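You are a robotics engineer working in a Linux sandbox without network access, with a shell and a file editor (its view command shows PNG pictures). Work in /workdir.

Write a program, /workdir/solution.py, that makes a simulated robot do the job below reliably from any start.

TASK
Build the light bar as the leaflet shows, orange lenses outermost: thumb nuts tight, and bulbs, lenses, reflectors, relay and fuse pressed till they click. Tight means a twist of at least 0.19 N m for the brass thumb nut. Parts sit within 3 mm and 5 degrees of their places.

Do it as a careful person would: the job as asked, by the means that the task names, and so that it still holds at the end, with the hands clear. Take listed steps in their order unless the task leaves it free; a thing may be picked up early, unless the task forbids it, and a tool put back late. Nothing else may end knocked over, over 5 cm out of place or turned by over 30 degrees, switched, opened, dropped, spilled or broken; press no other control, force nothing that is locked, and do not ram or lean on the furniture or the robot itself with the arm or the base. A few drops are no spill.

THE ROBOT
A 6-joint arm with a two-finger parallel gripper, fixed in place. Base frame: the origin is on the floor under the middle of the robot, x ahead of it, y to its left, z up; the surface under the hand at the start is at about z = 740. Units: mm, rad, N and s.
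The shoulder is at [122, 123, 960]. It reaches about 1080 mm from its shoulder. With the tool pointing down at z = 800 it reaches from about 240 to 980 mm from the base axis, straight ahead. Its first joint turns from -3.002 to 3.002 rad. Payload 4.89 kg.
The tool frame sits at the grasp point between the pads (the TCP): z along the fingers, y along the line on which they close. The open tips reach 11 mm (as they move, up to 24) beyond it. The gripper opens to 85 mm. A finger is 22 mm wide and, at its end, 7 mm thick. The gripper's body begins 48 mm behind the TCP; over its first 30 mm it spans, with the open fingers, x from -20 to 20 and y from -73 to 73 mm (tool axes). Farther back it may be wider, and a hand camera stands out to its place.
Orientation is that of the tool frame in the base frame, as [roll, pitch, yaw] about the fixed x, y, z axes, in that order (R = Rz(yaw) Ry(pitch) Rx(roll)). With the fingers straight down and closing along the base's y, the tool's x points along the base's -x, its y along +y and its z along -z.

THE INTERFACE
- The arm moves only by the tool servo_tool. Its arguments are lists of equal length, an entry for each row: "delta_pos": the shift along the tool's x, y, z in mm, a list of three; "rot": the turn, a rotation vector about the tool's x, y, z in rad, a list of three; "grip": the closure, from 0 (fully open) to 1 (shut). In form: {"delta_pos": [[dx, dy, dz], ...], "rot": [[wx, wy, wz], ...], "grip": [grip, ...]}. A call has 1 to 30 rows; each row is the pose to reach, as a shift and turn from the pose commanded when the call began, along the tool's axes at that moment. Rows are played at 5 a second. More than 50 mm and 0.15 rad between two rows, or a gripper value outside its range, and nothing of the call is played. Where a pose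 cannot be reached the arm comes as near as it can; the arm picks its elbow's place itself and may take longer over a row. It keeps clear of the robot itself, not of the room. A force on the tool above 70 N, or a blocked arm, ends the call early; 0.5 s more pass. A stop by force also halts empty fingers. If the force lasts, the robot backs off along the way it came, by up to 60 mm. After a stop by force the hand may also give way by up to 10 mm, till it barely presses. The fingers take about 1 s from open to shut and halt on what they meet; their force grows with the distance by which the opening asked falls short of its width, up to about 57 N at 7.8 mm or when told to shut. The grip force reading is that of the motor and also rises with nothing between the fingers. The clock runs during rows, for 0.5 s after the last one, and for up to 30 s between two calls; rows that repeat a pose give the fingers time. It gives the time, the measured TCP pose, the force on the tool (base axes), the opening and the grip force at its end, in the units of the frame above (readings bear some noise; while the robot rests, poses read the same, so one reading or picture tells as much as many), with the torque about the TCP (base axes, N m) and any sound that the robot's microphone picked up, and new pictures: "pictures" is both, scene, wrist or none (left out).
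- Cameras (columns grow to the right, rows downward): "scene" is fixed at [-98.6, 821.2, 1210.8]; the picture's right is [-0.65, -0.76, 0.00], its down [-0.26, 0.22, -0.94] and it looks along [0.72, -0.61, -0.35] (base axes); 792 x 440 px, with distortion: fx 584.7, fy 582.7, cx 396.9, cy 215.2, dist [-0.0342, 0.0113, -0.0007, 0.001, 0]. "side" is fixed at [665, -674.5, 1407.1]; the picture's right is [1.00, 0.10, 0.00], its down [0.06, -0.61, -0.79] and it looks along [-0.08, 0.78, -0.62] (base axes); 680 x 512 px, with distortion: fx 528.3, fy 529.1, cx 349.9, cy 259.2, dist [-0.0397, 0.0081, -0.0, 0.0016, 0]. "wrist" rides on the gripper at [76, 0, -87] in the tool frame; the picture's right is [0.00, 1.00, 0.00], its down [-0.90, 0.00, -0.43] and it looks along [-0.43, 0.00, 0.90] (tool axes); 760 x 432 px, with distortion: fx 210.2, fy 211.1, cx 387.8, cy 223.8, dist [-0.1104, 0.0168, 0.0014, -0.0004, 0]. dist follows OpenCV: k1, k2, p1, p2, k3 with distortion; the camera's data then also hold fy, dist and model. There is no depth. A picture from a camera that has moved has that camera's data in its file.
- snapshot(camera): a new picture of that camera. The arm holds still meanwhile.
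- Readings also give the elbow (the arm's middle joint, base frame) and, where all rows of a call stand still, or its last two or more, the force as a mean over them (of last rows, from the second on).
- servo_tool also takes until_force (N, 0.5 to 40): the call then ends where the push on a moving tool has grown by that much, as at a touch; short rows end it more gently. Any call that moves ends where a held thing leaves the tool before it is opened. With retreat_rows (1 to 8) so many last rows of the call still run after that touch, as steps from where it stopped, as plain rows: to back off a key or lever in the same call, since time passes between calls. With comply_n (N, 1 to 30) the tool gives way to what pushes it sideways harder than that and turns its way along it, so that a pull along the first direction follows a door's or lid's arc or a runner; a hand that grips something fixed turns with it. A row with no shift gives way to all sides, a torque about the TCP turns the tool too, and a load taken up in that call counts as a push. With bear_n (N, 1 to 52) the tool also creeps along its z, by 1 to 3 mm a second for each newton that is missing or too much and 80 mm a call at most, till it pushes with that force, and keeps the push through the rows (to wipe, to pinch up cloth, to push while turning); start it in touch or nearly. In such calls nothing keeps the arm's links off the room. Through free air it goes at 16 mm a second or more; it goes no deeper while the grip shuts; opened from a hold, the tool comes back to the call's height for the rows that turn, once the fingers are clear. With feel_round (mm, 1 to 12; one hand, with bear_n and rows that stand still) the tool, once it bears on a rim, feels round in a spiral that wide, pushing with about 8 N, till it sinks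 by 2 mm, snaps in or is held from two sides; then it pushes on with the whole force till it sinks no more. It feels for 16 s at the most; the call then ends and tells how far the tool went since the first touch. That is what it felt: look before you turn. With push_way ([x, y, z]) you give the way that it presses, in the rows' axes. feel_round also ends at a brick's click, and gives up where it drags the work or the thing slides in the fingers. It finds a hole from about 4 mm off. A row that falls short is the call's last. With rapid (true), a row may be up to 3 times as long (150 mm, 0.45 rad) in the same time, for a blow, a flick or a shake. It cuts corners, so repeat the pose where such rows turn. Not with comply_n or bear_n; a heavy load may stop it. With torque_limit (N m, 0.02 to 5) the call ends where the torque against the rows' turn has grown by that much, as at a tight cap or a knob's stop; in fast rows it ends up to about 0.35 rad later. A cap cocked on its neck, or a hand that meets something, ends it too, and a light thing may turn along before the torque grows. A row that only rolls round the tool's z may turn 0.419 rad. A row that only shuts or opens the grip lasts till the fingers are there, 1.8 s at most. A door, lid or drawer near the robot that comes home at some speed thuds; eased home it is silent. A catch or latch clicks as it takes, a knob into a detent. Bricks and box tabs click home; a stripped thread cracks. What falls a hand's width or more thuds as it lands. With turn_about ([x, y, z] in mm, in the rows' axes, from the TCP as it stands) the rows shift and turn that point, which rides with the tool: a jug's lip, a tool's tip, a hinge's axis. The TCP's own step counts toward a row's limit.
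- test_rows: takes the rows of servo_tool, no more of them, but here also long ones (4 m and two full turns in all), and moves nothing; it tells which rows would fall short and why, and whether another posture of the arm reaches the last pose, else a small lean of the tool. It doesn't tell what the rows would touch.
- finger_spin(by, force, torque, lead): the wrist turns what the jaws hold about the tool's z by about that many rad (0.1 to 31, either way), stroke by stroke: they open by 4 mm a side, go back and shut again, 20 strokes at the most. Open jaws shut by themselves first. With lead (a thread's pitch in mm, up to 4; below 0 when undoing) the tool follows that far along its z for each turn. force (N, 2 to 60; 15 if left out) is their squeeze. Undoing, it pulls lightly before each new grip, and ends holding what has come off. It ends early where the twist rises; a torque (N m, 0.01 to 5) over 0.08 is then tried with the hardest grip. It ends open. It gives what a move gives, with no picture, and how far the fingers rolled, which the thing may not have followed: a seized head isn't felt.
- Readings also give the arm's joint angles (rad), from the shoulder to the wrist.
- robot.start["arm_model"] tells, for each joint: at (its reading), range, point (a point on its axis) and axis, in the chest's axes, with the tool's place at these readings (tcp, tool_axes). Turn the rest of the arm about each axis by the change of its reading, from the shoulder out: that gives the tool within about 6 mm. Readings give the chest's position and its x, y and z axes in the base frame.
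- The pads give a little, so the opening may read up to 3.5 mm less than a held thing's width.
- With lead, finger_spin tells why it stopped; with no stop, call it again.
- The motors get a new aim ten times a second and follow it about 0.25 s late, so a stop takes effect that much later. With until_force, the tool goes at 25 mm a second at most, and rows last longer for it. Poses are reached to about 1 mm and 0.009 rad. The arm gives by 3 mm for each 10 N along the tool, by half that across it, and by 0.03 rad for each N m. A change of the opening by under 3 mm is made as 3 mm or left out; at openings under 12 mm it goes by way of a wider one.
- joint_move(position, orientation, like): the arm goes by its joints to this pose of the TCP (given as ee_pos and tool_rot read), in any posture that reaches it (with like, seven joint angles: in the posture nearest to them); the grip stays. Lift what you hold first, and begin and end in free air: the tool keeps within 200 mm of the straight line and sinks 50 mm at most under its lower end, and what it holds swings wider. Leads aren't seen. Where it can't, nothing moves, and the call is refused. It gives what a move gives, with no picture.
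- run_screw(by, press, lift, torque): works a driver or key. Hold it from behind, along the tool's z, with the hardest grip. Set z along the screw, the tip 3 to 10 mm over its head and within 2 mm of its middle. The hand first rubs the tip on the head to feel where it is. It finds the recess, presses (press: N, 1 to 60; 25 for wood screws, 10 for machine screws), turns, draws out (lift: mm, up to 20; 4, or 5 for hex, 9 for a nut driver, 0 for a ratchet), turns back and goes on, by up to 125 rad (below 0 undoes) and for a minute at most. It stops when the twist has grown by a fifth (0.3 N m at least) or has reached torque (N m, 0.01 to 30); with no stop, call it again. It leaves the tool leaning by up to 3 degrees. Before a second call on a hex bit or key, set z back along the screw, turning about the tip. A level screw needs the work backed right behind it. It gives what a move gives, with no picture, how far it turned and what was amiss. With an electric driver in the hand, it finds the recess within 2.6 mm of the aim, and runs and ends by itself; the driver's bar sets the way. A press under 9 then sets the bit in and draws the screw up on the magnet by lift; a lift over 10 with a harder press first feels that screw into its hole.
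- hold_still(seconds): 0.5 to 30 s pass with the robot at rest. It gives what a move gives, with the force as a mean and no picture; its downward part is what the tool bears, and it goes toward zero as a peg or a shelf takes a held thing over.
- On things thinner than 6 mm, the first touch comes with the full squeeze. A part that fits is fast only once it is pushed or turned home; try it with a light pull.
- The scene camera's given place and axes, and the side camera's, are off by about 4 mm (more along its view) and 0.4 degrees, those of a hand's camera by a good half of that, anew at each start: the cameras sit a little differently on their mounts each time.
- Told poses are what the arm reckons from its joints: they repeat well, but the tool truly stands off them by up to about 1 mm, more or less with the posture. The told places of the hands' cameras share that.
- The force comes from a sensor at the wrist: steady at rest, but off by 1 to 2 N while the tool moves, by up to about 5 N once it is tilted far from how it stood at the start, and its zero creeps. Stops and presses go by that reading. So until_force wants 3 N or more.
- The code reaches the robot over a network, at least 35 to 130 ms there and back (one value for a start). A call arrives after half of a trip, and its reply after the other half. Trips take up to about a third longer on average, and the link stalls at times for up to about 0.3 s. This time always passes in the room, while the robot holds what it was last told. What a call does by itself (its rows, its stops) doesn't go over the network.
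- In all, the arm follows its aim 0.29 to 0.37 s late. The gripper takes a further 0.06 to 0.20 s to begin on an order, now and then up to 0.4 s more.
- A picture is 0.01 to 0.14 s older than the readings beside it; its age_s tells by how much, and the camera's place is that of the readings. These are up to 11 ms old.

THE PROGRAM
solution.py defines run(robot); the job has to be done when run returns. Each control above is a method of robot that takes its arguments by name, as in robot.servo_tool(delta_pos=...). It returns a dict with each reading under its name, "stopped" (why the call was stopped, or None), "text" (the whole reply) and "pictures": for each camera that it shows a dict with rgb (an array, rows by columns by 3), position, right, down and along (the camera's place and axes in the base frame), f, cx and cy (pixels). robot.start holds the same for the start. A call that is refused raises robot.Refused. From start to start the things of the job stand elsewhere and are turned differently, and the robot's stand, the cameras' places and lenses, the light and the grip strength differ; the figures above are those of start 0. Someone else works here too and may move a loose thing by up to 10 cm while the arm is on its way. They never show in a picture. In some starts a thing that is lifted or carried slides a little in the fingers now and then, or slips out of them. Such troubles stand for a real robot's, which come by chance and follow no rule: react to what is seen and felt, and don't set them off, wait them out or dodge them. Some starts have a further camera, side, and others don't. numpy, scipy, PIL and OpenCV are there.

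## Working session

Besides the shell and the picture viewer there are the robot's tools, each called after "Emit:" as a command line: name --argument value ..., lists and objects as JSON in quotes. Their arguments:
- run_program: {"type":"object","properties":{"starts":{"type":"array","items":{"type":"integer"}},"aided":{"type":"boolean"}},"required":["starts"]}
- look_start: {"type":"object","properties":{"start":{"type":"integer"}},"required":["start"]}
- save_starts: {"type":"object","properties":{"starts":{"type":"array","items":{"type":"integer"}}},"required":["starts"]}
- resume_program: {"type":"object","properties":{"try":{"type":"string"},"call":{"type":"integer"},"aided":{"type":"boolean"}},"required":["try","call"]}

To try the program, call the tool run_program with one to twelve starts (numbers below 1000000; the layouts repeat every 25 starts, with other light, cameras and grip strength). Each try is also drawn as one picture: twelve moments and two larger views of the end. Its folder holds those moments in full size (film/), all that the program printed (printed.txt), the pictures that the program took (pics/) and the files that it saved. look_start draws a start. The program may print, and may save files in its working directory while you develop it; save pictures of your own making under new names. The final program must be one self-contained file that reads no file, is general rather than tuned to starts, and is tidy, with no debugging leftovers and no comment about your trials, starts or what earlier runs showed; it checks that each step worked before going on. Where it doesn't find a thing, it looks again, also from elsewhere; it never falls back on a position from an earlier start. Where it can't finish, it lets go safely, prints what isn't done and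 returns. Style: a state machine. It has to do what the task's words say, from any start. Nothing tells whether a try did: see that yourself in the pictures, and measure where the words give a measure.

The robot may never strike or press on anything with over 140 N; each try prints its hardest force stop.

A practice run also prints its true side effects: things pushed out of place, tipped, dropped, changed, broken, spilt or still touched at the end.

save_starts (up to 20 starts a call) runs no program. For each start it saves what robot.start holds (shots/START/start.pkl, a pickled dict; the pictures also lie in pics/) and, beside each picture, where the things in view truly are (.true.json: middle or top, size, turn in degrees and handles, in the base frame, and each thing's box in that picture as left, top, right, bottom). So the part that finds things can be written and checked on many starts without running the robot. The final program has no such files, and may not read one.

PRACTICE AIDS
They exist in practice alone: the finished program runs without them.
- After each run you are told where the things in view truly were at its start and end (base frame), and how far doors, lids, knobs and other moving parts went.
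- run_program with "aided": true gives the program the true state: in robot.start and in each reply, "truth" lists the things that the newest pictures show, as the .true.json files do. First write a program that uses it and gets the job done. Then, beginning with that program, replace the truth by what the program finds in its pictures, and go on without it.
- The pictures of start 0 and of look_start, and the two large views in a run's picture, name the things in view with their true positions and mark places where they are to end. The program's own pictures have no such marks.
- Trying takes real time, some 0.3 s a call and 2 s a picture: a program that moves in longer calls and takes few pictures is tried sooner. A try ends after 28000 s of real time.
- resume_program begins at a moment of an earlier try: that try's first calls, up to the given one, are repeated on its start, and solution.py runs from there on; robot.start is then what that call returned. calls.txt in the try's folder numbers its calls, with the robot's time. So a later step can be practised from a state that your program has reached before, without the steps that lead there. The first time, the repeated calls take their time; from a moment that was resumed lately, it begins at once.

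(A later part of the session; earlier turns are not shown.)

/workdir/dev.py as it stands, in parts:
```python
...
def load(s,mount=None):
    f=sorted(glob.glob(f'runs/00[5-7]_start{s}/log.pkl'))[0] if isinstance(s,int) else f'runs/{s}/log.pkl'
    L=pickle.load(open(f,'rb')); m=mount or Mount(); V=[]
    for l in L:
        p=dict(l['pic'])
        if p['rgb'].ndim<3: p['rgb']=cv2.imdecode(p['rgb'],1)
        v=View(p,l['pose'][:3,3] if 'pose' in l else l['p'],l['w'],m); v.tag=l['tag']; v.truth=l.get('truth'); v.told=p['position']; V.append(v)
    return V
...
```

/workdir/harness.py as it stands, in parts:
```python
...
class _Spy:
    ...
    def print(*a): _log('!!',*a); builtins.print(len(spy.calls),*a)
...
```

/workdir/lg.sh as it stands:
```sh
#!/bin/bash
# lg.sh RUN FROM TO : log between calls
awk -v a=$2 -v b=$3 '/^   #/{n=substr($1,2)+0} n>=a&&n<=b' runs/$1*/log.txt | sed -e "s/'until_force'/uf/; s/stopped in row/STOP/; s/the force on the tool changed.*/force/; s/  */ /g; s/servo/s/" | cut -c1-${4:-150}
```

Emit:
run_program --starts '[55,58,60,64,66,70,73,51]'

```text
start 55: the program ran to its end; ended at 1402 s after 578 calls; force stops 0; side effects: none; picture: runs/024_start55/film.png
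truly, at the start (base frame, mm): white light bar middle [613.0, 488.0, 760.0], turned -45.0 degrees; black gasket middle [398.0, 777.0, 759.0], turned -43.0 degrees; grey lamp back middle [340.0, 715.0, 757.0], turned -43.0 degrees; black gasket middle [901.0, 267.0, 759.0], turned -49.0 degrees; grey lamp back middle [836.0, 211.0, 756.0], turned -49.0 degrees; brass thumb nut middle [103.0, 655.0, 749.0], turned 136.0 degrees; led bulb middle [180.0, 606.0, 763.0], turned -43.0 degrees; brass thumb nut middle [231.0, 616.0, 758.0], turned -43.0 degrees; led bulb middle [186.0, 652.0, 756.0], turned -75.0 degrees; orange lens middle [206.0, 710.0, 763.0], turned 89.0 degrees; red lens middle [285.0, 656.0, 763.0], turned -43.0 degrees; round reflector middle [338.0, 606.0, 754.0], turned -43.0 degrees; blue relay middle [304.0, 867.0, 754.0], turned 111.0 degrees; brass thumb nut middle [714.0, 236.0, 758.0], turned -71.0 degrees; led bulb middle [721.0, 183.0, 756.0], turned 33.0 degrees; brass thumb nut middle [750.0, 8.0, 758.0], turned -16.0 degrees
truly, at the end (base frame, mm): white light bar middle [613.0, 487.0, 760.0], turned -45.0 degrees; black gasket middle [533.0, 605.0, 756.0], turned 135.0 degrees; grey lamp back middle [533.0, 605.0, 765.0], turned 135.0 degrees; black gasket middle [730.0, 406.0, 756.0], turned -45.0 degrees; grey lamp back middle [730.0, 406.0, 765.0], turned -45.0 degrees; brass thumb nut middle [686.0, 450.0, 777.0], turned 1.0 degrees; led bulb middle [551.0, 587.0, 776.0], turned -62.0 degrees; brass thumb nut middle [489.0, 649.0, 777.0], turned -69.0 degrees; led bulb middle [515.0, 624.0, 776.0], turned -46.0 degrees; orange lens middle [515.0, 624.0, 783.0], turned -45.0 degrees; red lens middle [551.0, 587.0, 783.0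], turned 135.0 degrees; round reflector middle [489.0, 562.0, 759.0], turned -47.0 degrees; blue relay middle [635.0, 508.0, 775.0], turned -45.0 degrees; brass thumb nut middle [576.0, 561.0, 777.0], turned -58.0 degrees; led bulb middle [748.0, 388.0, 776.0], turned 164.0 degrees; brass thumb nut middle [773.0, 362.0, 777.0], turned 0.0 degrees
578 The light bar is built.
done 20/20 calls 578 real 3272

start 58: the program ran to its end; ended at 1301 s after 559 calls; force stops 0; side effects: none; picture: runs/024_start58/film.png
truly, at the start (base frame, mm): white light bar middle [564.0, 457.0, 760.0], turned -46.0 degrees; black gasket middle [396.0, 771.0, 759.0], turned -45.0 degrees; grey lamp back middle [336.0, 711.0, 757.0], turned -45.0 degrees; black gasket middle [891.0, 276.0, 759.0], turned -45.0 degrees; grey lamp back middle [831.0, 216.0, 757.0], turned -45.0 degrees; brass thumb nut middle [267.0, 447.0, 749.0], turned -34.0 degrees; led bulb middle [189.0, 581.0, 756.0], turned -97.0 degrees; brass thumb nut middle [223.0, 615.0, 758.0], turned -45.0 degrees; led bulb middle [233.0, 552.0, 756.0], turned -61.0 degrees; orange lens middle [166.0, 664.0, 763.0], turned -38.0 degrees; red lens middle [279.0, 653.0, 763.0], turned -45.0 degrees; round reflector middle [320.0, 602.0, 754.0], turned -63.0 degrees; blue relay middle [209.0, 726.0, 763.0], turned 151.0 degrees; brass thumb nut middle [670.0, 173.0, 758.0], turned -86.0 degrees; led bulb middle [655.0, 39.0, 747.0], turned -120.0 degrees; brass thumb nut middle [718.0, 120.0, 758.0], turned -45.0 degrees
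truly, at the end (base frame, mm): white light bar middle [563.0, 456.0, 760.0], turned -46.0 degrees; black gasket middle [484.0, 574.0, 756.0], turned 135.0 degrees; grey lamp back middle [484.0, 574.0, 765.0], turned 135.0 degrees; black gasket middle [681.0, 374.0, 756.0], turned -45.0 degrees; grey lamp back middle [680.0, 374.0, 765.0], turned -46.0 degrees; brass thumb nut middle [527.0, 530.0, 777.0], turned -50.0 degrees; led bulb middle [499.0, 553.0, 776.0], turned -128.0 degrees; brass thumb nut middle [441.0, 619.0, 777.0], turned -76.0 degrees; led bulb middle [466.0, 593.0, 776.0], turned -31.0 degrees; orange lens middle [466.0, 593.0, 783.0], turned -45.0 degrees; red lens middle [502.0, 556.0, 783.0], turned 135.0 degrees; round reflector middle [440.0, 531.0, 759.0], turned -80.0 degrees; blue relay middle [585.0, 477.0, 775.0], turned -46.0 degrees; brass thumb nut middle [723.0, 330.0, 777.0], turned -85.0 degrees; led bulb middle [662.0, 393.0, 776.0], turned -51.0 degrees; brass thumb nut middle [637.0, 419.0, 777.0], turned -25.0 degrees
559 The light bar is built.
done 20/20 calls 559 real 3212

start 60: the program ran to its end; ended at 1377 s after 627 calls; force stops 0; side effects: none; picture: runs/024_start60/film.png
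truly, at the start (base frame, mm): white light bar middle [775.0, 315.0, 760.0], turned -90.0 degrees; black gasket middle [867.0, 674.0, 759.0], turned -90.0 degrees; grey lamp back middle [782.0, 675.0, 756.0], turned -90.0 degrees; black gasket middle [875.0, -35.0, 759.0], turned -90.0 degrees; grey lamp back middle [790.0, -35.0, 757.0], turned -90.0 degrees; brass thumb nut middle [622.0, 768.0, 758.0], turned 16.0 degrees; led bulb middle [579.0, 684.0, 756.0], turned -15.0 degrees; brass thumb nut middle [635.0, 688.0, 758.0], turned -90.0 degrees; led bulb middle [574.0, 603.0, 756.0], turned -74.0 degrees; orange lens middle [701.0, 748.0, 763.0], turned -90.0 degrees; red lens middle [701.0, 675.0, 763.0], turned -90.0 degrees; round reflector middle [700.0, 602.0, 754.0], turned -90.0 degrees; blue relay middle [626.0, 608.0, 768.0], turned -90.0 degrees; brass thumb nut middle [571.0, -15.0, 750.0], turned 90.0 degrees; led bulb middle [602.0, 41.0, 756.0], turned 76.0 degrees; brass thumb nut middle [643.0, -23.0, 758.0], turned -90.0 degrees
truly, at the end (base frame, mm): white light bar middle [773.0, 313.0, 760.0], turned -90.0 degrees; black gasket middle [799.0, 453.0, 756.0], turned -90.0 degrees; grey lamp back middle [799.0, 453.0, 765.0], turned -90.0 degrees; black gasket middle [799.0, 173.0, 756.0], turned 90.0 degrees; grey lamp back middle [798.0, 173.0, 765.0], turned 90.0 degrees; brass thumb nut middle [799.0, 391.0, 777.0], turned -38.0 degrees; led bulb middle [799.0, 427.0, 776.0], turned -136.0 degrees; brass thumb nut middle [799.0, 515.0, 777.0], turned -105.0 degrees; led bulb middle [799.0, 479.0, 776.0], turned -87.0 degrees; orange lens middle [799.0, 479.0, 783.0], turned -90.0 degrees; red lens middle [799.0, 427.0, 783.0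], turned -90.0 degrees; round reflector middle [737.0, 453.0, 760.0], turned -116.0 degrees; blue relay middle [803.0, 313.0, 775.0], turned -90.0 degrees; brass thumb nut middle [799.0, 235.0, 777.0], turned 86.0 degrees; led bulb middle [799.0, 147.0, 776.0], turned -166.0 degrees; brass thumb nut middle [799.0, 111.0, 777.0], turned -87.0 degrees
531 relay: the part doesn't go into its seat
564 relay: the part doesn't go into its seat
627 The light bar is built.
done 20/20 calls 627 real 3674

start 64: the program ran to its end; ended at 1509 s after 609 calls; force stops 0; side effects: none; picture: runs/024_start64/film.png
truly, at the start (base frame, mm): white light bar middle [788.0, 223.0, 760.0], turned -87.0 degrees; black gasket middle [875.0, 565.0, 759.0], turned -90.0 degrees; grey lamp back middle [790.0, 565.0, 757.0], turned -90.0 degrees; black gasket middle [875.0, -135.0, 759.0], turned -90.0 degrees; grey lamp back middle [790.0, -135.0, 757.0], turned -90.0 degrees; brass thumb nut middle [599.0, 688.0, 752.0], turned 179.0 degrees; led bulb middle [618.0, 618.0, 756.0], turned -170.0 degrees; brass thumb nut middle [645.0, 559.0, 758.0], turned 43.0 degrees; led bulb middle [788.0, 680.0, 747.0], turned 97.0 degrees; orange lens middle [709.0, 638.0, 763.0], turned -90.0 degrees; red lens middle [709.0, 565.0, 763.0], turned -90.0 degrees; round reflector middle [709.0, 492.0, 754.0], turned -90.0 degrees; blue relay middle [641.0, 434.0, 754.0], turned -116.0 degrees; brass thumb nut middle [650.0, -82.0, 758.0], turned -162.0 degrees; led bulb middle [569.0, -130.0, 747.0], turned -161.0 degrees; brass thumb nut middle [591.0, 1.0, 749.0], turned 90.0 degrees
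truly, at the end (base frame, mm): white light bar middle [788.0, 223.0, 760.0], turned -87.0 degrees; black gasket middle [808.0, 363.0, 756.0], turned -88.0 degrees; grey lamp back middle [808.0, 364.0, 765.0], turned -87.0 degrees; black gasket middle [820.0, 84.0, 756.0], turned -87.0 degrees; grey lamp back middle [820.0, 84.0, 765.0], turned -88.0 degrees; brass thumb nut middle [817.0, 146.0, 777.0], turned 175.0 degrees; led bulb middle [809.0, 338.0, 776.0], turned 159.0 degrees; brass thumb nut middle [805.0, 426.0, 777.0], turned 12.0 degrees; led bulb middle [806.0, 390.0, 776.0], turned 107.0 degrees; orange lens middle [806.0, 390.0, 783.0], turned -87.0 degrees; red lens middle [809.0, 338.0, 783.0], turned -87.0 degrees; round reflector middle [746.0, 361.0, 759.0], turned -102.0 degrees; blue relay middle [818.0, 224.0, 775.0], turned 92.0 degrees; brass thumb nut middle [823.0, 22.0, 777.0], turned -167.0 degrees; led bulb middle [821.0, 58.0, 776.0], turned 169.0 degrees; brass thumb nut middle [810.0, 302.0, 777.0], turned -114.0 degrees
442 right inner bulb: the fingers met something on their way down
609 The light bar is built.
done 20/20 calls 609 real 3371

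start 66: the program ran to its end; ended at 1384 s after 607 calls; force stops 0; side effects: none; picture: runs/024_start66/film.png
truly, at the start (base frame, mm): white light bar middle [714.0, 354.0, 760.0], turned -90.0 degrees; black gasket middle [825.0, 715.0, 759.0], turned -90.0 degrees; grey lamp back middle [740.0, 715.0, 757.0], turned -90.0 degrees; black gasket middle [825.0, 15.0, 759.0], turned -90.0 degrees; grey lamp back middle [740.0, 15.0, 757.0], turned -90.0 degrees; brass thumb nut middle [541.0, 832.0, 752.0], turned -180.0 degrees; led bulb middle [518.0, 745.0, 747.0], turned 165.0 degrees; brass thumb nut middle [589.0, 694.0, 758.0], turned 155.0 degrees; led bulb middle [572.0, 735.0, 756.0], turned 39.0 degrees; orange lens middle [621.0, 813.0, 763.0], turned 66.0 degrees; red lens middle [659.0, 715.0, 763.0], turned -90.0 degrees; round reflector middle [659.0, 642.0, 754.0], turned -90.0 degrees; blue relay middle [549.0, 645.0, 763.0], turned -158.0 degrees; brass thumb nut middle [590.0, 125.0, 750.0], turned -165.0 degrees; led bulb middle [525.0, 132.0, 747.0], turned 88.0 degrees; brass thumb nut middle [585.0, 48.0, 758.0], turned -103.0 degrees
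truly, at the end (base frame, mm): white light bar middle [712.0, 351.0, 760.0], turned -91.0 degrees; black gasket middle [740.0, 491.0, 756.0], turned -91.0 degrees; grey lamp back middle [740.0, 491.0, 765.0], turned -91.0 degrees; black gasket middle [736.0, 212.0, 756.0], turned 89.0 degrees; grey lamp back middle [736.0, 211.0, 765.0], turned 89.0 degrees; brass thumb nut middle [737.0, 273.0, 777.0], turned -74.0 degrees; led bulb middle [739.0, 465.0, 776.0], turned 179.0 degrees; brass thumb nut middle [740.0, 553.0, 777.0], turned 132.0 degrees; led bulb middle [740.0, 517.0, 776.0], turned -105.0 degrees; orange lens middle [740.0, 517.0, 783.0], turned 90.0 degrees; red lens middle [739.0, 465.0, 783.0], turned -90.0 degrees; round reflector middle [678.0, 492.0, 759.0], turned -108.0 degrees; blue relay middle [742.0, 351.0, 775.0], turned -91.0 degrees; brass thumb nut middle [739.0, 429.0, 777.0], turned -146.0 degrees; led bulb middle [736.0, 185.0, 776.0], turned -31.0 degrees; brass thumb nut middle [735.0, 149.0, 777.0], turned -111.0 degrees
607 The light bar is built.
done 20/20 calls 607 real 3281

start 70: the program ran to its end; ended at 1237 s after 540 calls; force stops 0; side effects: none; picture: runs/024_start70/film.png
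truly, at the start (base frame, mm): white light bar middle [477.0, 515.0, 760.0], turned -45.0 degrees; black gasket middle [325.0, 841.0, 759.0], turned -45.0 degrees; grey lamp back middle [265.0, 781.0, 757.0], turned -45.0 degrees; black gasket middle [817.0, 350.0, 759.0], turned -44.0 degrees; grey lamp back middle [758.0, 288.0, 756.0], turned -44.0 degrees; brass thumb nut middle [168.0, 847.0, 752.0], turned -136.0 degrees; led bulb middle [53.0, 702.0, 756.0], turned 119.0 degrees; brass thumb nut middle [164.0, 665.0, 758.0], turned -159.0 degrees; led bulb middle [192.0, 868.0, 747.0], turned 141.0 degrees; orange lens middle [123.0, 714.0, 763.0], turned -141.0 degrees; red lens middle [208.0, 724.0, 763.0], turned -45.0 degrees; round reflector middle [260.0, 672.0, 754.0], turned -45.0 degrees; blue relay middle [166.0, 584.0, 763.0], turned -154.0 degrees; brass thumb nut middle [603.0, 234.0, 758.0], turned -44.0 degrees; led bulb middle [549.0, 147.0, 747.0], turned 8.0 degrees; brass thumb nut middle [643.0, 164.0, 758.0], turned 139.0 degrees
truly, at the end (base frame, mm): white light bar middle [477.0, 515.0, 760.0], turned -45.0 degrees; black gasket middle [396.0, 633.0, 756.0], turned -45.0 degrees; grey lamp back middle [397.0, 633.0, 765.0], turned -45.0 degrees; black gasket middle [594.0, 433.0, 756.0], turned -45.0 degrees; grey lamp back middle [593.0, 433.0, 765.0], turned -45.0 degrees; brass thumb nut middle [440.0, 589.0, 777.0], turned -140.0 degrees; led bulb middle [415.0, 614.0, 776.0], turned 109.0 degrees; brass thumb nut middle [353.0, 677.0, 777.0], turned 179.0 degrees; led bulb middle [379.0, 651.0, 776.0], turned -90.0 degrees; orange lens middle [379.0, 651.0, 783.0], turned -45.0 degrees; red lens middle [415.0, 614.0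, 783.0], turned -45.0 degrees; round reflector middle [353.0, 589.0, 759.0], turned -65.0 degrees; blue relay middle [498.0, 536.0, 775.0], turned -45.0 degrees; brass thumb nut middle [637.0, 389.0, 777.0], turned -33.0 degrees; led bulb middle [575.0, 452.0, 776.0], turned -165.0 degrees; brass thumb nut middle [550.0, 478.0, 777.0], turned 104.0 degrees
540 The light bar is built.
done 20/20 calls 540 real 3044

start 73: the program ran to its end; ended at 1183 s after 519 calls; force stops 0; side effects: none; picture: runs/024_start73/film.png
truly, at the start (base frame, mm): white light bar middle [704.0, 305.0, 760.0], turned -92.0 degrees; black gasket middle [825.0, 665.0, 759.0], turned -90.0 degrees; grey lamp back middle [740.0, 665.0, 756.0], turned -90.0 degrees; black gasket middle [825.0, -35.0, 759.0], turned -90.0 degrees; grey lamp back middle [740.0, -35.0, 757.0], turned -90.0 degrees; brass thumb nut middle [593.0, 739.0, 758.0], turned -90.0 degrees; led bulb middle [551.0, 708.0, 763.0], turned -90.0 degrees; brass thumb nut middle [593.0, 677.0, 758.0], turned -90.0 degrees; led bulb middle [509.0, 794.0, 747.0], turned -52.0 degrees; orange lens middle [659.0, 738.0, 763.0], turned -90.0 degrees; red lens middle [659.0, 665.0, 763.0], turned -90.0 degrees; round reflector middle [659.0, 592.0, 754.0], turned -90.0 degrees; blue relay middle [553.0, 587.0, 763.0], turned 109.0 degrees; brass thumb nut middle [554.0, 44.0, 758.0], turned -7.0 degrees; led bulb middle [590.0, 51.0, 756.0], turned 166.0 degrees; brass thumb nut middle [806.0, -144.0, 750.0], turned 81.0 degrees
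truly, at the end (base frame, mm): white light bar middle [703.0, 305.0, 760.0], turned -92.0 degrees; black gasket middle [735.0, 444.0, 756.0], turned -92.0 degrees; grey lamp back middle [735.0, 444.0, 765.0], turned -92.0 degrees; black gasket middle [724.0, 164.0, 756.0], turned 87.0 degrees; grey lamp back middle [723.0, 164.0, 765.0], turned 88.0 degrees; brass thumb nut middle [726.0, 226.0, 777.0], turned -132.0 degrees; led bulb middle [736.0, 469.0, 776.0], turned -109.0 degrees; brass thumb nut middle [738.0, 505.0, 777.0], turned -113.0 degrees; led bulb middle [725.0, 190.0, 776.0], turned -99.0 degrees; orange lens middle [736.0, 469.0, 783.0], turned -92.0 degrees; red lens middle [734.0, 417.0, 783.0], turned -92.0 degrees; round reflector middle [673.0, 446.0, 759.0], turned -118.0 degrees; blue relay middle [733.0, 303.0, 775.0], turned -92.0 degrees; brass thumb nut middle [733.0, 382.0, 777.0], turned -1.0 degrees; led bulb middle [734.0, 417.0, 776.0], turned 178.0 degrees; brass thumb nut middle [721.0, 102.0, 777.0], turned 159.0 degrees
519 The light bar is built.
done 20/20 calls 519 real 3069

start 51: the program ran to its end; ended at 1307 s after 593 calls; force stops 0; side effects: none; picture: runs/024_start51/film.png
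truly, at the start (base frame, mm): white light bar middle [830.0, 211.0, 760.0], turned -90.0 degrees; black gasket middle [927.0, 580.0, 759.0], turned -86.0 degrees; grey lamp back middle [842.0, 574.0, 756.0], turned -86.0 degrees; black gasket middle [925.0, -135.0, 759.0], turned -90.0 degrees; grey lamp back middle [837.0, -185.0, 757.0], turned -94.0 degrees; brass thumb nut middle [705.0, 609.0, 758.0], turned -2.0 degrees; led bulb middle [643.0, 509.0, 756.0], turned 57.0 degrees; brass thumb nut middle [701.0, 549.0, 758.0], turned 121.0 degrees; led bulb middle [658.0, 564.0, 756.0], turned -11.0 degrees; orange lens middle [761.0, 659.0, 763.0], turned -135.0 degrees; red lens middle [761.0, 569.0, 763.0], turned -86.0 degrees; round reflector middle [766.0, 496.0, 754.0], turned -86.0 degrees; blue relay middle [650.0, 458.0, 763.0], turned -96.0 degrees; brass thumb nut middle [588.0, -42.0, 749.0], turned -94.0 degrees; led bulb middle [670.0, -99.0, 756.0], turned 148.0 degrees; brass thumb nut middle [614.0, -250.0, 752.0], turned -2.0 degrees
truly, at the end (base frame, mm): white light bar middle [826.0, 211.0, 760.0], turned -91.0 degrees; black gasket middle [854.0, 350.0, 756.0], turned -91.0 degrees; grey lamp back middle [855.0, 350.0, 765.0], turned -91.0 degrees; black gasket middle [850.0, 70.0, 756.0], turned -91.0 degrees; grey lamp back middle [850.0, 70.0, 765.0], turned -91.0 degrees; brass thumb nut middle [854.0, 288.0, 777.0], turned -31.0 degrees; led bulb middle [855.0, 376.0, 776.0], turned -122.0 degrees; brass thumb nut middle [856.0, 412.0, 777.0], turned 88.0 degrees; led bulb middle [854.0, 324.0, 776.0], turned 179.0 degrees; orange lens middle [855.0, 376.0, 783.0], turned -91.0 degrees; red lens middle [854.0, 324.0, 783.0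], turned -91.0 degrees; round reflector middle [793.0, 351.0, 759.0], turned -99.0 degrees; blue relay middle [856.0, 210.0, 775.0], turned -91.0 degrees; brass thumb nut middle [849.0, 8.0, 777.0], turned -28.0 degrees; led bulb middle [850.0, 44.0, 776.0], turned 104.0 degrees; brass thumb nut middle [851.0, 132.0, 777.0], turned -44.0 degrees
593 The light bar is built.
done 20/20 calls 593 real 3263
```

```bash
cd /workdir; cp sol.py v/sol_024.py; for s in 55 58 60 64 66 70 73 51; do echo $s snaps $(grep -o "heard: .*" runs/024_start$s/log.txt | sort | uniq -c | tr '\n' ' '); done; python sm.py 024_start58 250 700 | cut -c1-150; python sm.py 024_start60 440 700 | cut -c1-170
```

```text
55 snaps 12 heard: snap
58 snaps 1 heard: pop 12 heard: snap
60 snaps 1 heard: pop 12 heard: snap
64 snaps 12 heard: snap
66 snaps 12 heard: snap
70 snaps 12 heard: snap
73 snaps 12 heard: snap
51 snaps 12 heard: snap
h1.0 h1.0 
L outer bulb @297 r2073 [233,553,756] z-0.0 L1.84 A4.2 (-14,14) +9 h1.6 
L outer bulb @309 r2127 [357,446,747] z0.0 L1.77 F7.5 (-37,52) +16 h1.6 h1.5 snap 
L inner bulb @326 r2216 [190,581,756] z0.0 L1.71 A3.7 (-14,-14) +9 h1.2 
L inner bulb @338 r2266 [357,446,747] z-0.0 L1.66 F7.6 (37,-52) +16 h0.7 h0.7 snap 
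R outer bulb @356 r2330 [714,185,756] z0.0 L1.47 A2.3 (0,0) +16 h1.5 
R outer bulb @369 r2362 [582,223,747] z-0.0 L1.75 F6.8 (-37,52) +16 h1.3 h1.3 snap 
R inner bulb @388 r2451 [655,39,747] z0.0 L1.80 F6.7 (-37,52) +16 h1.8 h1.8 snap 
L red lens @404 r2526 [279,654,764] z1.0 L1.26 F1.7 (0,0) +16 h1.3 h1.1 pop snap 
R red lens @422 r2597 [774,158,764] z1.0 L1.49 F1.6 (0,0) +16 h1.3/1.0/1° h1.1 snap 
L orange lens @440 r2674 [167,664,765] z1.0 L1.36 F1.7 (1,0) +16 h1.2 h1.1/5.4/5° FR snap 
R orange lens @463 r2812 [749,-12,760] z1.0 L1.22 F1.7 (-4,7) +16 h1.3/6.9/1° h1.2 snap 
L reflector @479 r2871 [320,603,754] z1.0 L1.08 F3.4 (0,0) +16 h1.0 h1.0 snap 
R reflector @503 r2961 [844,95,755] z1.0 L1.35 F3.4 (1,0) +16 h1.1 h1.0 snap 
relay @527 r3057 [210,726,763] z-0.0 L1.16 F3.3 (-45,44) +16 h1.4 h1.3 snap 
fuse @542 r3131 [812,42,750] z0.3 L1.33 F4.1 (26,-52) +9 h1.3 h1.3 snap 
FINISH @558 r3211 !!!! The light bar is built.

R orange lens @442 r2693 [673,49,765] z1.0 L1.08 F1.7 (2,0) +16 h1.1 h1.1 snap 
L reflector @458 r2746 [701,604,754] z1.0 L1.01 F3.6 (0,0) +16 h0.9 h0.8 pop snap 
R reflector @484 r2832 [710,-107,754] z1.0 L1.35 F3.4 (0,0) +16 h1.0 h1.0 snap 
relay @511 r2950 [626,609,769] z1.0 L1.03 F1.7 (0,0) +16 h1.2/1.2/2° h1.2 FR h1.0/3.9/2° !! the part doesn't go into its seat h1.1 
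FIND_BAR relay @540 r3212 
relay @544 r3219 [626,609,769] z1.0 L0.99 F1.7 (-1,0) +16 h1.1 h1.2 FR h1.1/3.6/2° !! the part doesn't go into its seat h1.2 
FIND_BAR relay @574 r3487 
relay @578 r3494 [626,608,769] z1.0 L1.13 F1.7 (0,0) +16 h1.2 h1.1 snap 
fuse @596 r3575 [592,-90,753] z-0.0 L1.43 A3.1 (0,0) +16 h1.1 
fuse @608 r3600 [616,166,745] z0.0 L1.34 F4.8 (44,-45) +16 h1.4 h1.3 snap 
FINISH @626 r3672 !!!! The light bar is built.
```

```bash
cd /workdir && ./lg.sh 024_start58 341 356 170 | grep -v "^ like bar"; echo ...; ./lg.sh 024_start58 407 422 170; echo; echo; ./lg.sh 024_start60 464 484 170
```

```text
 #341 t822 s3P [381.4, 458.7, 838.5] F[0.3, 0.2, -0.3] Mz0.01 w84.8 g0.1 
 #342 t824 s3P [467.9, 435.0, 838.6] F[-0.2, 0.3, -0.5] Mz0.0 w84.8 g0.2 
 part [356.76 445.99 747.1 ] z[-0.5 -0.87 -0. ] 1.66 move 7.6 final=True skew 0 lean 37,-52 w13.8 open30 tip[ 0.93 0. 20.51]
PICK left inner bulb @342 real2273
 #343 t831 s22P [345.9, 427.0, 838.0] F[0.7, 0.0, -0.5] Mz0.12 w30.1 g0.1 
 like bulb 1.58 d[ 0.25 -0.2 0. ] r[-0. 0. -0.]
 #344 t835 s16 {uf: 5.0} [346.7, 427.6, 767.7] F[0.2, 0.1, -0.3] Mz0.07 w30.1 g0.0 
 #345 t837 s1 [346.6, 427.6, 767.5] F[-0.2, -0.3, -0.7] Mz0.07 w13.6 g58.5 
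ALIGN left inner bulb @345 real2281
 #346 t838 s2 {uf: 40} [346.8, 427.3, 775.6] F[-0.5, 0.0, -1.0] Mz0.01 w13.6 g58.7 
 #347 t843 s22P [486.4, 545.4, 816.8] F[-0.4, -0.5, -0.5] Mz0.08 w13.6 g58.8 
 held 0.71 d[-0.42 -0.09 -0.31] r[ 0.01 -0.01 -0.01] at[504.48 555.55 796.54]
 like lamp back 0.78 d[-0.17 0.04 0. ] r[ 0. -0. -0.12]
 #348 t844 s2P {uf: 5.0} [485.3, 546.1, 810.8] F[-0.1, -0.4, 0.4] Mz0.1 w13.6 g59.2 
 held 0.71 d[-0. -0.04 -0.01] r[ 0. -0.01 -0. ] at[503.39 556.21 790.55]
 like lamp back 0.71 d[0.27 0.08 0. ] r[ 0. -0. -0.08]
 #349 t846 s1 [485.4, 546.4, 808.2] F[-0.1, -0.6, -0.6] Mz0.1 w13.6 g58.8 
INSERT left inner bulb @349 real2292
 height 12.4
 #350 t848 s7 {uf: 4} [485.6, 546.2, 799.1] F[0.2, -0.3, 1.2] Mz0.09 w13.6 g58.5 STOP 7: force
 #351 t850 s6 {'bear_n': 25} [485.0, 546.1, 797.5] F[-1.5, -1.9, 23.8] Mz0.12 w13.6 g58.7 heard: snap
 seat [503.61 556.39 761.55]
PRESS left inner bulb @351 real2310
PUSH left inner bulb @351 real2310
 #352 t851 s1 [485.3, 546.2, 797.8] F[-2.8, -2.1, 8.9] Mz0.1 w13.6 g59.0 
 #353 t852 s1 [485.3, 546.2, 797.9] F[-0.4, -0.6, 2.6] Mz0.1 w13.6 g59.3 
 #354 t853 s1 [485.4, 546.2, 798.0] F[-0.3, -0.9, 0.6] Mz0.13 w13.6 g59.2 
 #355 t854 s1 [485.3, 546.2, 798.0] F[-0.3, -0.9, 0.0] Mz0.12 w23.2 g0.2 
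CHECK left inner bulb @355 real2328
 #356 t855 s4P [485.9, 546.3, 845.1] F[-0.5, -0.3, -0.6] Mz0.06 w23.2 g0.1 
 like bulb 1.13 d[0.89 0.17 0.28] r[-0.09 0.2 -0. ]
INSPECT right outer bulb @356 real2330
...
 #407 t978 s4P [284.4, 670.2, 839.0] F[0.7, 0.8, -0.6] Mz0.05 w85.1 g0.0 
 #408 t979 s4P [373.4, 718.7, 839.0] F[-0.2, -0.1, -0.6] Mz0.02 w85.1 g0.0 
 part [279.16 653.59 763.58] z[-0. -0. 1.] 1.26 move 1.7 final=True skew 0 lean 0,0 w48.0 open64 tip[0. 0. 6.]
PICK left red lens @408 real2534
 #409 t983 s10P [279.1, 653.7, 837.1] F[0.6, 0.6, -0.1] Mz-0.01 w64.3 g0.1 
 like red lens 1.24 d[-0.24 -0.06 -0.01] r[ 0.01 0.01 -0.01]
 #410 t986 s13 {uf: 5.0} [279.5, 653.7, 776.8] F[0.1, 0.3, -0.5] Mz0.01 w64.3 g0.1 
 #411 t989 s1 [279.5, 653.7, 777.0] F[-0.1, 0.2, 0.0] Mz0.01 w48.0 g56.4 
ALIGN left red lens @411 real2541
 #412 t990 s4 {uf: 40} [279.3, 653.9, 793.8] F[0.3, 0.7, -0.4] Mz0.0 w48.0 g56.7 
 #413 t996 s24P [503.7, 555.5, 825.9] F[0.2, 0.5, -0.6] Mz0.02 w48.0 g56.7 
 held 1.27 d[ 0.18 0.09 -0.97] r[ 0.04 1.28 -0.05] at[503.8 555.47 813.64]
 like bar 1.36 d[ 0.09 0.13 -0. ] r[-0. -0. -0.06]
 like lamp back 0.96 d[-0.6 0.29 0. ] r[0. 0. 0.26]
 #414 t998 s5P {uf: 5.0} [503.5, 556.5, 805.0] F[0.4, -0.2, -0.2] Mz0.03 w48.0 g56.7 
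 held 1.13 d[ 0.06 0.06 -0.33] r[ 0.01 -0.11 -0. ] at[503.82 556.32 793.07]
 like bar 1.25 d[ 0.12 -0.13 0.01] r[ 0. 0. -0.03]
 like lamp back 0.80 d[-0.09 0.15 0. ] r[0. 0. 0.04]
 #415 t999 s1 [503.3, 556.5, 802.0] F[0.5, 0.0, -0.3] Mz0.01 w48.0 g56.6 
INSERT left red lens @415 real2554
 height 6.6
 #416 t1001 s4 {uf: 4} [503.0, 556.3, 797.9] F[-0.2, -0.2, 0.7] Mz0.03 w48.0 g56.6 STOP 4: force
 #417 t1003 s6 {'bear_n': 25} [503.2, 556.7, 796.9] F[-5.0, -4.3, 25.6] Mz0.01 w48.0 g57.2 heard: pop
 height 1.5
 seat [503.44 556.14 769.16]
PRESS left red lens @417 real2570
 #418 t1005 s7 {'bear_n': 40} [502.9, 555.9, 796.2] F[-6.1, -6.7, 39.4] Mz0.04 w48.0 g57.6 heard: snap
PUSH left red lens @418 real2583
 #419 t1006 s1 [502.8, 555.9, 796.2] F[-0.1, -1.9, 10.6] Mz0.14 w48.0 g56.5 
 #420 t1007 s1 [502.8, 555.9, 796.2] F[1.8, 1.3, 2.3] Mz0.18 w48.0 g56.4 
 #421 t1008 s1 [501.8, 555.6, 795.1] F[0.1, -0.1, 0.0] Mz0.01 w56.8 g0.1 
CHECK left red lens @421 real2596
 #422 t1010 s4P [501.8, 555.3, 836.4] F[0.0, 0.3, -0.9] Mz0.01 w56.8 g0.1 
 like red lens 1.29 d[-0.37 -0.49 0.32] r[-0.25 -0.16 -0.74]
INSPECT right red lens @422 real2597


 #464 t1035 s1 [700.4, 603.7, 772.5] F[-0.4, -0.5, 0.5] Mz0.04 w43.9 g46.8 
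ALIGN left reflector @464 real2760
 #465 t1036 s2 {uf: 40} [700.2, 603.6, 781.3] F[0.3, -0.4, 0.1] Mz0.0 w43.9 g45.6 
 #466 t1038 s10P [737.3, 453.4, 791.1] F[0.1, 0.1, 0.3] Mz0.0 w43.9 g46.3 
 held 0.89 d[-0.35 0.01 -0.38] r[ 0.05 -0.44 0. ] at[737.31 453.46 772.91]
 like bar 1.04 d[-0.96 0.45 0.01] r[-0. -0. 0.02]
 #467 t1039 s1P {uf: 5.0} [736.5, 454.3, 787.6] F[0.2, -0.4, 0.3] Mz0.01 w43.9 g46.5 
 held 0.79 d[ 0.11 -0.01 -0.01] r[ 0.07 -0.39 0. ] at[736.31 454.19 769.43]
 like bar 0.99 d[ 0.03 -0.03 0. ] r[-0. -0. 0.03]
 #468 t1040 s1 [736.6, 454.5, 784.6] F[0.2, -0.2, 0.1] Mz0.01 w43.9 g46.7 
INSERT left reflector @468 real2767
 height 6.9
 #469 t1042 s4 {uf: 4} [737.4, 454.4, 781.5] F[1.9, -0.3, -0.3] Mz0.01 w43.9 g46.2 STOP 4: force
 #470 t1044 s6 {'bear_n': 25} [737.8, 454.5, 778.2] F[-3.2, -3.2, 24.1] Mz0.02 w43.9 g46.0 
 height 0.5
 seat [736.42 453.92 754.7 ]
PUSH left reflector @470 real2780
 #471 t1044 s1 [737.6, 454.6, 778.3] F[0.7, -0.8, 9.5] Mz0.02 w43.9 g46.5 
 #472 t1045 s1 [737.3, 454.3, 778.4] F[0.3, 0.2, 4.1] Mz0.02 w43.9 g46.6 
 #473 t1046 s1 [737.4, 454.3, 778.5] F[0.0, -0.6, 2.8] Mz0.01 w43.9 g45.7 
 #474 t1047 s1 [737.0, 454.1, 778.0] F[-0.2, -0.7, 0.4] Mz0.01 w52.8 g0.1 
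 #475 t1048 s3 [737.1, 454.2, 836.6] F[0.0, -0.4, -0.3] Mz-0.01 w52.8 g0.1 
 #476 t1050 s1 [736.4, 453.4, 836.8] F[-0.2, -0.3, -0.1] Mz0.0 w0.0 g35.7 
 #477 t1051 s1 [736.4, 453.4, 836.7] F[-0.1, -0.5, 0.0] Mz0.01 w0.0 g35.3 
 #478 t1053 s9 {uf: 5.0} [736.1, 453.9, 794.3] F[-0.2, -0.5, 0.0] Mz0.02 w0.0 g36.2 
 #479 t1055 s5 {uf: 5.0} [736.2, 454.0, 790.0] F[0.0, -0.2, 1.3] Mz0.01 w0.0 g38.3 STOP 5: force
 #480 t1057 s8 {'bear_n': 30} [736.5, 454.2, 789.4] F[-7.9, -3.9, 29.5] Mz0.01 w0.0 g37.6 heard: snap
 #481 t1058 s1 [736.6, 454.2, 789.8] F[-2.8, -1.6, 11.4] Mz0.01 w0.0 g37.9 
 #482 t1059 s1 [736.7, 454.3, 789.9] F[-1.0, -0.8, 5.1] Mz0.01 w0.0 g38.2 
 #483 t1060 s1 [736.7, 454.3, 790.0] F[0.3, 0.2, 1.7] Mz0.02 w0.0 g37.8 
CHECK left reflector @483 real2829
 #484 t1061 s4P [736.2, 454.1, 836.7] F[0.3, -0.3, -0.5] Mz-0.01 w0.0 g36.0 
 like reflector 1.16 d[0.74 0.19 0.1 ] r[ 0.06 -0.05 0.04]
INSPECT right reflector @484 real2832
```

```bash
cd /workdir && grep -n "pop" runs/024_start60/log.txt | cut -c1-200; ./lg.sh 024_start60 448 464 170;  ./lg.sh 024_start60 503 531 170 | grep -v "^ like bar"
```

```text
853:   #479 t1055 servo5 {'until_force': 5.0} [736.2, 454.0, 790.0] F[0.0, -0.2, 1.3] Mz0.01 w0.0 g38.3 stopped in row 5: the force on the tool changed by as much a heard: pop
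 #448 t1003 s1 [673.3, 49.3, 778.7] F[-0.3, -0.7, 0.9] Mz0.02 w48.4 g46.1 
ALIGN right orange lens @448 real2706
 #449 t1004 s2 {uf: 40} [673.1, 49.3, 787.1] F[-0.8, -0.5, -0.4] Mz0.0 w48.4 g46.4 
 #450 t1008 s12P [797.6, 148.2, 834.9] F[-0.3, -0.1, 0.3] Mz0.0 w48.4 g47.0 
 held 1.12 d[0.01 0.03 0.72] r[-0.12 0.42 0.09] at[797.65 148.43 820.84]
 like bar 1.15 d[ 0.82 -0.07 -0. ] r[ 0. -0. 0.07]
 like lamp back 1.07 d[-0.07 -0.81 0. ] r[-0. -0. 0.07]
 #451 t1010 s6P {uf: 5.0} [799.2, 147.0, 806.9] F[-0.2, -0.1, 0.5] Mz0.02 w48.4 g46.6 
 held 1.13 d[-0.14 -0.02 0.09] r[-0.06 -0.27 0.01] at[799.34 147.46 792.75]
 like bar 1.36 d[-0.1 -0.81 -0. ] r[ 0. -0. 0.04]
 like lamp back 0.97 d[-0.13 0.19 0. ] r[-0. 0. 0.07]
 #452 t1011 s1 [798.3, 146.2, 804.1] F[0.0, 0.1, 0.3] Mz0.01 w48.4 g46.8 
INSERT right orange lens @452 real2716
 height 6.2
 #453 t1012 s4 {uf: 4} [799.1, 147.3, 800.0] F[0.3, 0.5, 0.5] Mz0.01 w48.4 g46.3 STOP 4: force
 #454 t1014 s6 {'bear_n': 25} [799.2, 148.0, 798.2] F[-8.0, 4.8, 24.1] Mz0.03 w48.1 g45.9 heard: snap
 seat [798.88 146.82 769.49]
PRESS right orange lens @454 real2731
PUSH right orange lens @454 real2731
 #455 t1015 s1 [799.2, 148.0, 798.2] F[-3.3, 4.4, 8.8] Mz0.07 w48.1 g45.9 
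 #456 t1016 s1 [799.2, 148.0, 798.3] F[-1.8, 4.5, 3.0] Mz0.07 w48.1 g46.3 
 #457 t1017 s1 [799.2, 147.9, 798.2] F[-0.3, 0.2, 0.4] Mz0.03 w56.7 g0.1 
CHECK right orange lens @457 real2745
 #458 t1019 s3P [798.9, 146.4, 835.4] F[-0.3, -0.2, -0.4] Mz-0.02 w56.7 g0.0 
 like orange lens 1.25 d[0.54 0.89 0.46] r[-0.12 0.28 0.29]
INSPECT left reflector @458 real2746
 #459 t1023 s16P [723.4, 712.7, 839.6] F[1.2, 0.3, 0.0] Mz0.04 w84.8 g0.1 
 #460 t1024 s4P [716.9, 619.0, 839.7] F[0.8, 1.2, 0.3] Mz-0.01 w84.8 g0.1 
 #461 t1026 s4P [811.0, 619.8, 839.0] F[0.5, 1.8, 0.0] Mz-0.06 w84.8 g0.1 
 part [700.66 603.74 754.13] z[-0. -0. 1.] 1.01 move 3.6 final=True skew 0 lean 0,0 w43.8 open60 tip[0. 0. 1.]
PICK left reflector @461 real2754
 #462 t1029 s4P [701.1, 604.5, 837.3] F[-0.2, -0.5, 0.5] Mz0.01 w60.1 g0.0 
 like reflector 0.96 d[-0.7 -0.22 -0. ] r[-0. 0. 0.]
 #463 t1032 s14 {uf: 5.0} [700.4, 603.5, 772.7] F[-0.4, -0.5, 0.3] Mz0.0 w60.1 g0.1 
 #464 t1035 s1 [700.4, 603.7, 772.5] F[-0.4, -0.5, 0.5] Mz0.04 w43.9 g46.8 
ALIGN left reflector @464 real2760
 #503 t1096 s1 [736.6, 174.4, 836.3] F[0.3, -0.4, 0.2] Mz-0.01 w0.0 g38.7 
 #504 t1099 s9 {uf: 5.0} [736.5, 174.0, 794.6] F[0.4, 0.1, 0.3] Mz0.02 w0.0 g38.2 
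 #505 t1100 s5 {uf: 5.0} [736.2, 174.2, 790.0] F[0.7, -0.5, 0.9] Mz0.01 w0.0 g38.2 STOP 5: force
 #506 t1102 s8 {'bear_n': 30} [736.7, 174.1, 789.2] F[-8.3, -1.2, 30.2] Mz0.0 w0.0 g37.9 
 #507 t1105 s8 {'bear_n': 52} [736.6, 174.3, 788.2] F[-10.8, -1.3, 52.9] Mz0.01 w0.0 g37.7 heard: snap
 #508 t1106 s1 [736.6, 174.3, 788.5] F[0.4, -0.4, 14.9] Mz0.02 w0.0 g37.8 
 #509 t1106 s1 [736.4, 174.1, 788.9] F[2.5, -0.2, 4.6] Mz0.01 w0.0 g37.9 
 #510 t1107 s1 [734.9, 174.2, 788.8] F[0.6, -0.3, 0.8] Mz0.02 w0.0 g38.5 
CHECK right reflector @510 real2947
 #511 t1109 s4P [735.2, 173.8, 836.4] F[0.7, -0.6, -0.2] Mz0.01 w0.0 g38.9 
 like reflector 1.30 d[ 0.67 -0.19 0.1 ] r[ 0.05 0.18 -0.05]
INSPECT relay @511 real2950
 #512 t1113 s16P [642.9, 721.1, 839.5] F[1.3, 0.9, -0.3] Mz0.01 w84.8 g0.1 
 #513 t1114 s4P [641.7, 624.1, 839.6] F[1.4, 1.4, -0.3] Mz0.0 w84.8 g0.1 
 #514 t1116 s4P [737.5, 631.7, 838.7] F[1.4, 1.4, 0.3] Mz0.01 w84.8 g0.2 
 part [626.2 608.81 768.97] z[ 0.01 -0. 1. ] 1.03 move 1.7 final=True skew 0 lean 0,0 w27.4 open43 tip[ 0. -0. 16.9]
PICK relay @514 real2956
 #515 t1119 s8P [626.6, 608.6, 836.7] F[-0.2, -0.6, 0.6] Mz0.0 w43.7 g0.1 
 like relay 1.23 d[ 0.1 -0.47 -0.03] r[ 0.01 0. -0. ]
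 #516 t1122 s11 {uf: 5.0} [626.9, 608.4, 790.9] F[0.1, -0.4, 0.3] Mz0.02 w43.7 g0.1 
 #517 t1123 s1 [626.9, 608.4, 791.0] F[0.1, -0.3, 0.4] Mz0.01 w28.1 g47.7 
ALIGN relay @517 real2962
 #518 t1125 s4 {uf: 40} [626.9, 608.4, 809.7] F[0.5, -0.6, -0.7] Mz-0.02 w28.1 g48.0 
 #519 t1130 s22P [802.9, 314.0, 816.3] F[-0.2, -0.2, -0.3] Mz0.0 w28.1 g47.7 
 held 1.17 d[-0.9 -0.18 0.75] r[ 0.02 1.64 -0.05] at[803.69 313.98 793.58]
 #520 t1131 s1P {uf: 5.0} [801.1, 313.7, 813.8] F[0.2, -0.2, 0.1] Mz0.01 w28.1 g47.2 
 held 1.20 d[-0.26 -0.06 0.37] r[ 0.01 -0.11 0. ] at[802.85 313.65 790.76]
 #521 t1132 s1 [801.3, 313.7, 811.6] F[0.1, -0.2, 0.2] Mz0.01 w28.1 g47.9 
INSERT relay @521 real2986
 height 14.1
 #522 t1133 s8 {uf: 4} [801.3, 313.6, 808.3] F[0.5, -0.3, 0.3] Mz0.02 w28.1 g47.8 STOP 5: force
 #523 t1135 s6 {'bear_n': 25} [801.6, 313.4, 808.2] F[-5.0, -3.3, 24.6] Mz0.08 w28.1 g47.8 
 height 10.7
 #524 t1136 s1 [801.4, 313.5, 808.3] F[-0.4, -2.4, 9.9] Mz0.03 w28.1 g47.9 
 #525 t1137 s1 [801.4, 313.5, 808.3] F[0.0, -1.1, 2.8] Mz0.02 w28.1 g48.0 
 #526 t1154 s5 {'bear_n': 8, 'feel_round': 3} [798.0, 314.5, 808.2] F[2.0, -1.8, 7.0] Mz0.0 w28.1 g47.4 the tool went since the first touch: [-3.4, 0.9, -0.1]
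 height 10.7
 #527 t1155 s6 {uf: 4} [797.1, 314.6, 808.3] F[-0.7, 0.1, 1.1] Mz0.03 w28.1 g47.7 STOP 3: force
 #528 t1157 s6 {'bear_n': 25} [797.6, 314.4, 808.3] F[-3.6, -4.5, 24.6] Mz0.06 w28.1 g47.9 
 height 10.8
 seat [803.03 314.34 756. ]
PRESS relay @528 real3119
 #529 t1159 s7 {'bear_n': 40} [798.2, 314.5, 807.7] F[-3.3, 0.7, 38.2] Mz-0.03 w28.1 g47.7 
 #530 t1161 s7 {'bear_n': 52} [797.8, 314.6, 807.0] F[-8.4, -3.0, 53.7] Mz-0.01 w28.1 g47.4 
 #531 t1166 s22P {'bear_n': 52} [798.4, 314.7, 802.6] F[-7.1, -3.8, 52.2] Mz-0.13 w28.1 g48.3 
 held 1.04 d[-1.38 0.04 -3.65] r[-0.02 2.16 0.03] at[801.95 314.78 783.35]
 height 8.9
!! relay: the part doesn't go into its seat
RECOVER relay @531 real3172
```

```bash
cd /workdir && ls runs/024_start58/pics | wc -l; ls runs/024_start58/pics | sed -n 1,6p; grep -n "P " runs/024_start58/log.txt | grep "^[0-9]*:   #" | awk '{print NR": "$2}' | tr '\n' ' ' | cut -c1200-2600; echo; cat mont.py; grep -B8 -A4 "heard: pop" runs/019_start3/log.txt | cut -c1-190
```

```text
378
000_scene.json
000_scene.png
000_side.json
000_side.png
000_wrist.json
000_wrist.png
39: #424 140: #425 141: #426 142: #430 143: #431 144: #440 145: #441 146: #442 147: #443 148: #444 149: #448 150: #449 151: #463 152: #464 153: #465 154: #466 155: #467 156: #471 157: #472 158: #479 159: #480 160: #481 161: #482 162: #483 163: #487 164: #488 165: #503 166: #504 167: #505 168: #506 169: #507 170: #511 171: #512 172: #527 173: #528 174: #529 175: #530 176: #531 177: #535 178: #536 179: #542 180: #543 181: #544 182: #545 183: #546 184: #550 185: #551 186: #558 

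import sys,cv2,numpy as np
def mont(ims,cols,out):
    h=max(i.shape[0] for i in ims); w=max(i.shape[1] for i in ims)
    rows=(len(ims)+cols-1)//cols
    M=np.zeros((rows*h,cols*w,3),np.uint8)
    for k,i in enumerate(ims):
        if i.ndim==2: i=np.dstack([i]*3)
        M[k//cols*h:k//cols*h+i.shape[0],k%cols*w:k%cols*w+i.shape[1]]=i
    cv2.imwrite(out,M)
if __name__=='__main__':
    out,cols,sc,box=sys.argv[1:5]
    ims=[]
    for f in sys.argv[5:]:
        i=cv2.imread(f)
        if box!='-':
            l,t,r,b=map(int,box.split(',')); i=i[t:b,l:r]
        ims.append(cv2.resize(i,None,fx=float(sc),fy=float(sc),interpolation=cv2.INTER_CUBIC if float(sc)>1 else cv2.INTER_AREA))
    mont(ims,int(cols),out)
   #504 t1202 servo5 {'until_force': 4} [724.2, 340.7, 779.4] F[0.6, -0.6, 0.1] Mz-0.04 w43.6 g61.4 stopped in row 5: the force on the tool changed by as much a 
   #505 t1204 servo6 {'bear_n': 25} [724.6, 340.7, 777.8] F[-6.7, -5.6, 24.3] Mz-0.01 w43.6 g60.6  
   height 1.9
   seat [722.17 339.66 753.2 ]
PRESS left reflector @505 real2070
   #506 t1206 servo7 {'bear_n': 40} [724.7, 340.8, 776.8] F[-6.0, -3.5, 40.0] Mz-0.03 w43.6 g61.3  
   #507 t1209 servo7 {'bear_n': 52} [724.4, 340.7, 776.4] F[-9.8, -4.1, 51.7] Mz-0.02 w43.6 g61.3  heard: snap
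CHECK left reflector @507 real2095
   #508 t1210 servo1  [724.0, 340.3, 777.3] F[1.9, -0.3, 15.1] Mz-0.05 w43.6 g60.8  heard: pop
   #509 t1211 servo1  [724.0, 340.3, 777.4] F[4.7, 0.2, 5.0] Mz-0.04 w43.6 g60.9  
   #510 t1212 servo1  [724.0, 340.3, 777.4] F[5.8, 0.7, 1.0] Mz-0.04 w43.6 g60.6  
   #511 t1213 servo1  [724.0, 340.3, 777.4] F[0.2, -0.9, -0.7] Mz-0.05 w53.3 g0.1  
   #512 t1215 servo4P  [722.9, 339.3, 835.7] F[-0.6, -0.9, -1.2] Mz-0.04 w53.3 g0.1  
```

```bash
cd /workdir && grep -E "^   #[0-9]+ t[0-9]+ [a-z]+[0-9]+P " runs/024_start58/log.txt | awk '{print NR":"$1}' | tr '\n' ' ' | cut -c780-1200; echo; ls runs/024_start58/pics | tail -3; ls runs/024_start58 runs/024_start58/film; grep -h "heard" runs/024_start58/calls.txt | head -3; python - <<'EOF'
import pickle
r=pickle.load(open('runs/024_start58/rec.pkl','rb'))
print(r['calls'][416][2]['text'])
EOF
```

```text
2 108:#343 109:#347 110:#348 111:#356 112:#357 113:#358 114:#359 115:#360 116:#364 117:#371 118:#372 119:#373 120:#374 121:#378 122:#379 123:#388 124:#389 125:#390 126:#391 127:#392 128:#396 129:#397 130:#404 131:#405 132:#407 133:#408 134:#409 135:#413 136:#414 137:#422 138:#423 139:#424 140:#425 141:#426 142:#430 143:#431 144:#440 145:#441 146:#442 147:#443 148:#444 149:#448 150:#449 151:#463 152:#464 153:#465 154:#

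606_wrist.png
613_wrist.json
613_wrist.png
runs/024_start58:
calls.txt
film
film.png
log.txt
pics
printed.txt
rec.pkl
solution.py

runs/024_start58/film:
00_0s.png
01_41s.png
02_111s.png
03_161s.png
04_229s.png
05_323s.png
06_408s.png
07_562s.png
08_774s.png
09_953s.png
10_1118s.png
11_1301s.png
time: 1002.8
ee_pos: [503.2, 556.7, 796.9]
tool_rot: [-3.138, 0.021, 2.344]
wrist_force: [-5.0, -4.3, 25.6]
mean force: [-4.09, -3.66, 20.08]
moment: [-0.12, 0.14, 0.01]
grip_width: 48.0
grasp_force: 57.2
joint angles: [0.716, 0.742, 0.0, 1.471, 2.208, 1.592, 1.515]
elbow: [272.0, 194.1, 1273.0]
joints allow a turn about the tool's z of: [1.396, -4.538]
chest position: [-0.6, -0.5, 960.1]
chest axes: [[1.0, 0.0, 0.0005], [0.0, 1.0, 0.0006], [-0.0005, -0.0006, 1.0]]
heard: pop
```

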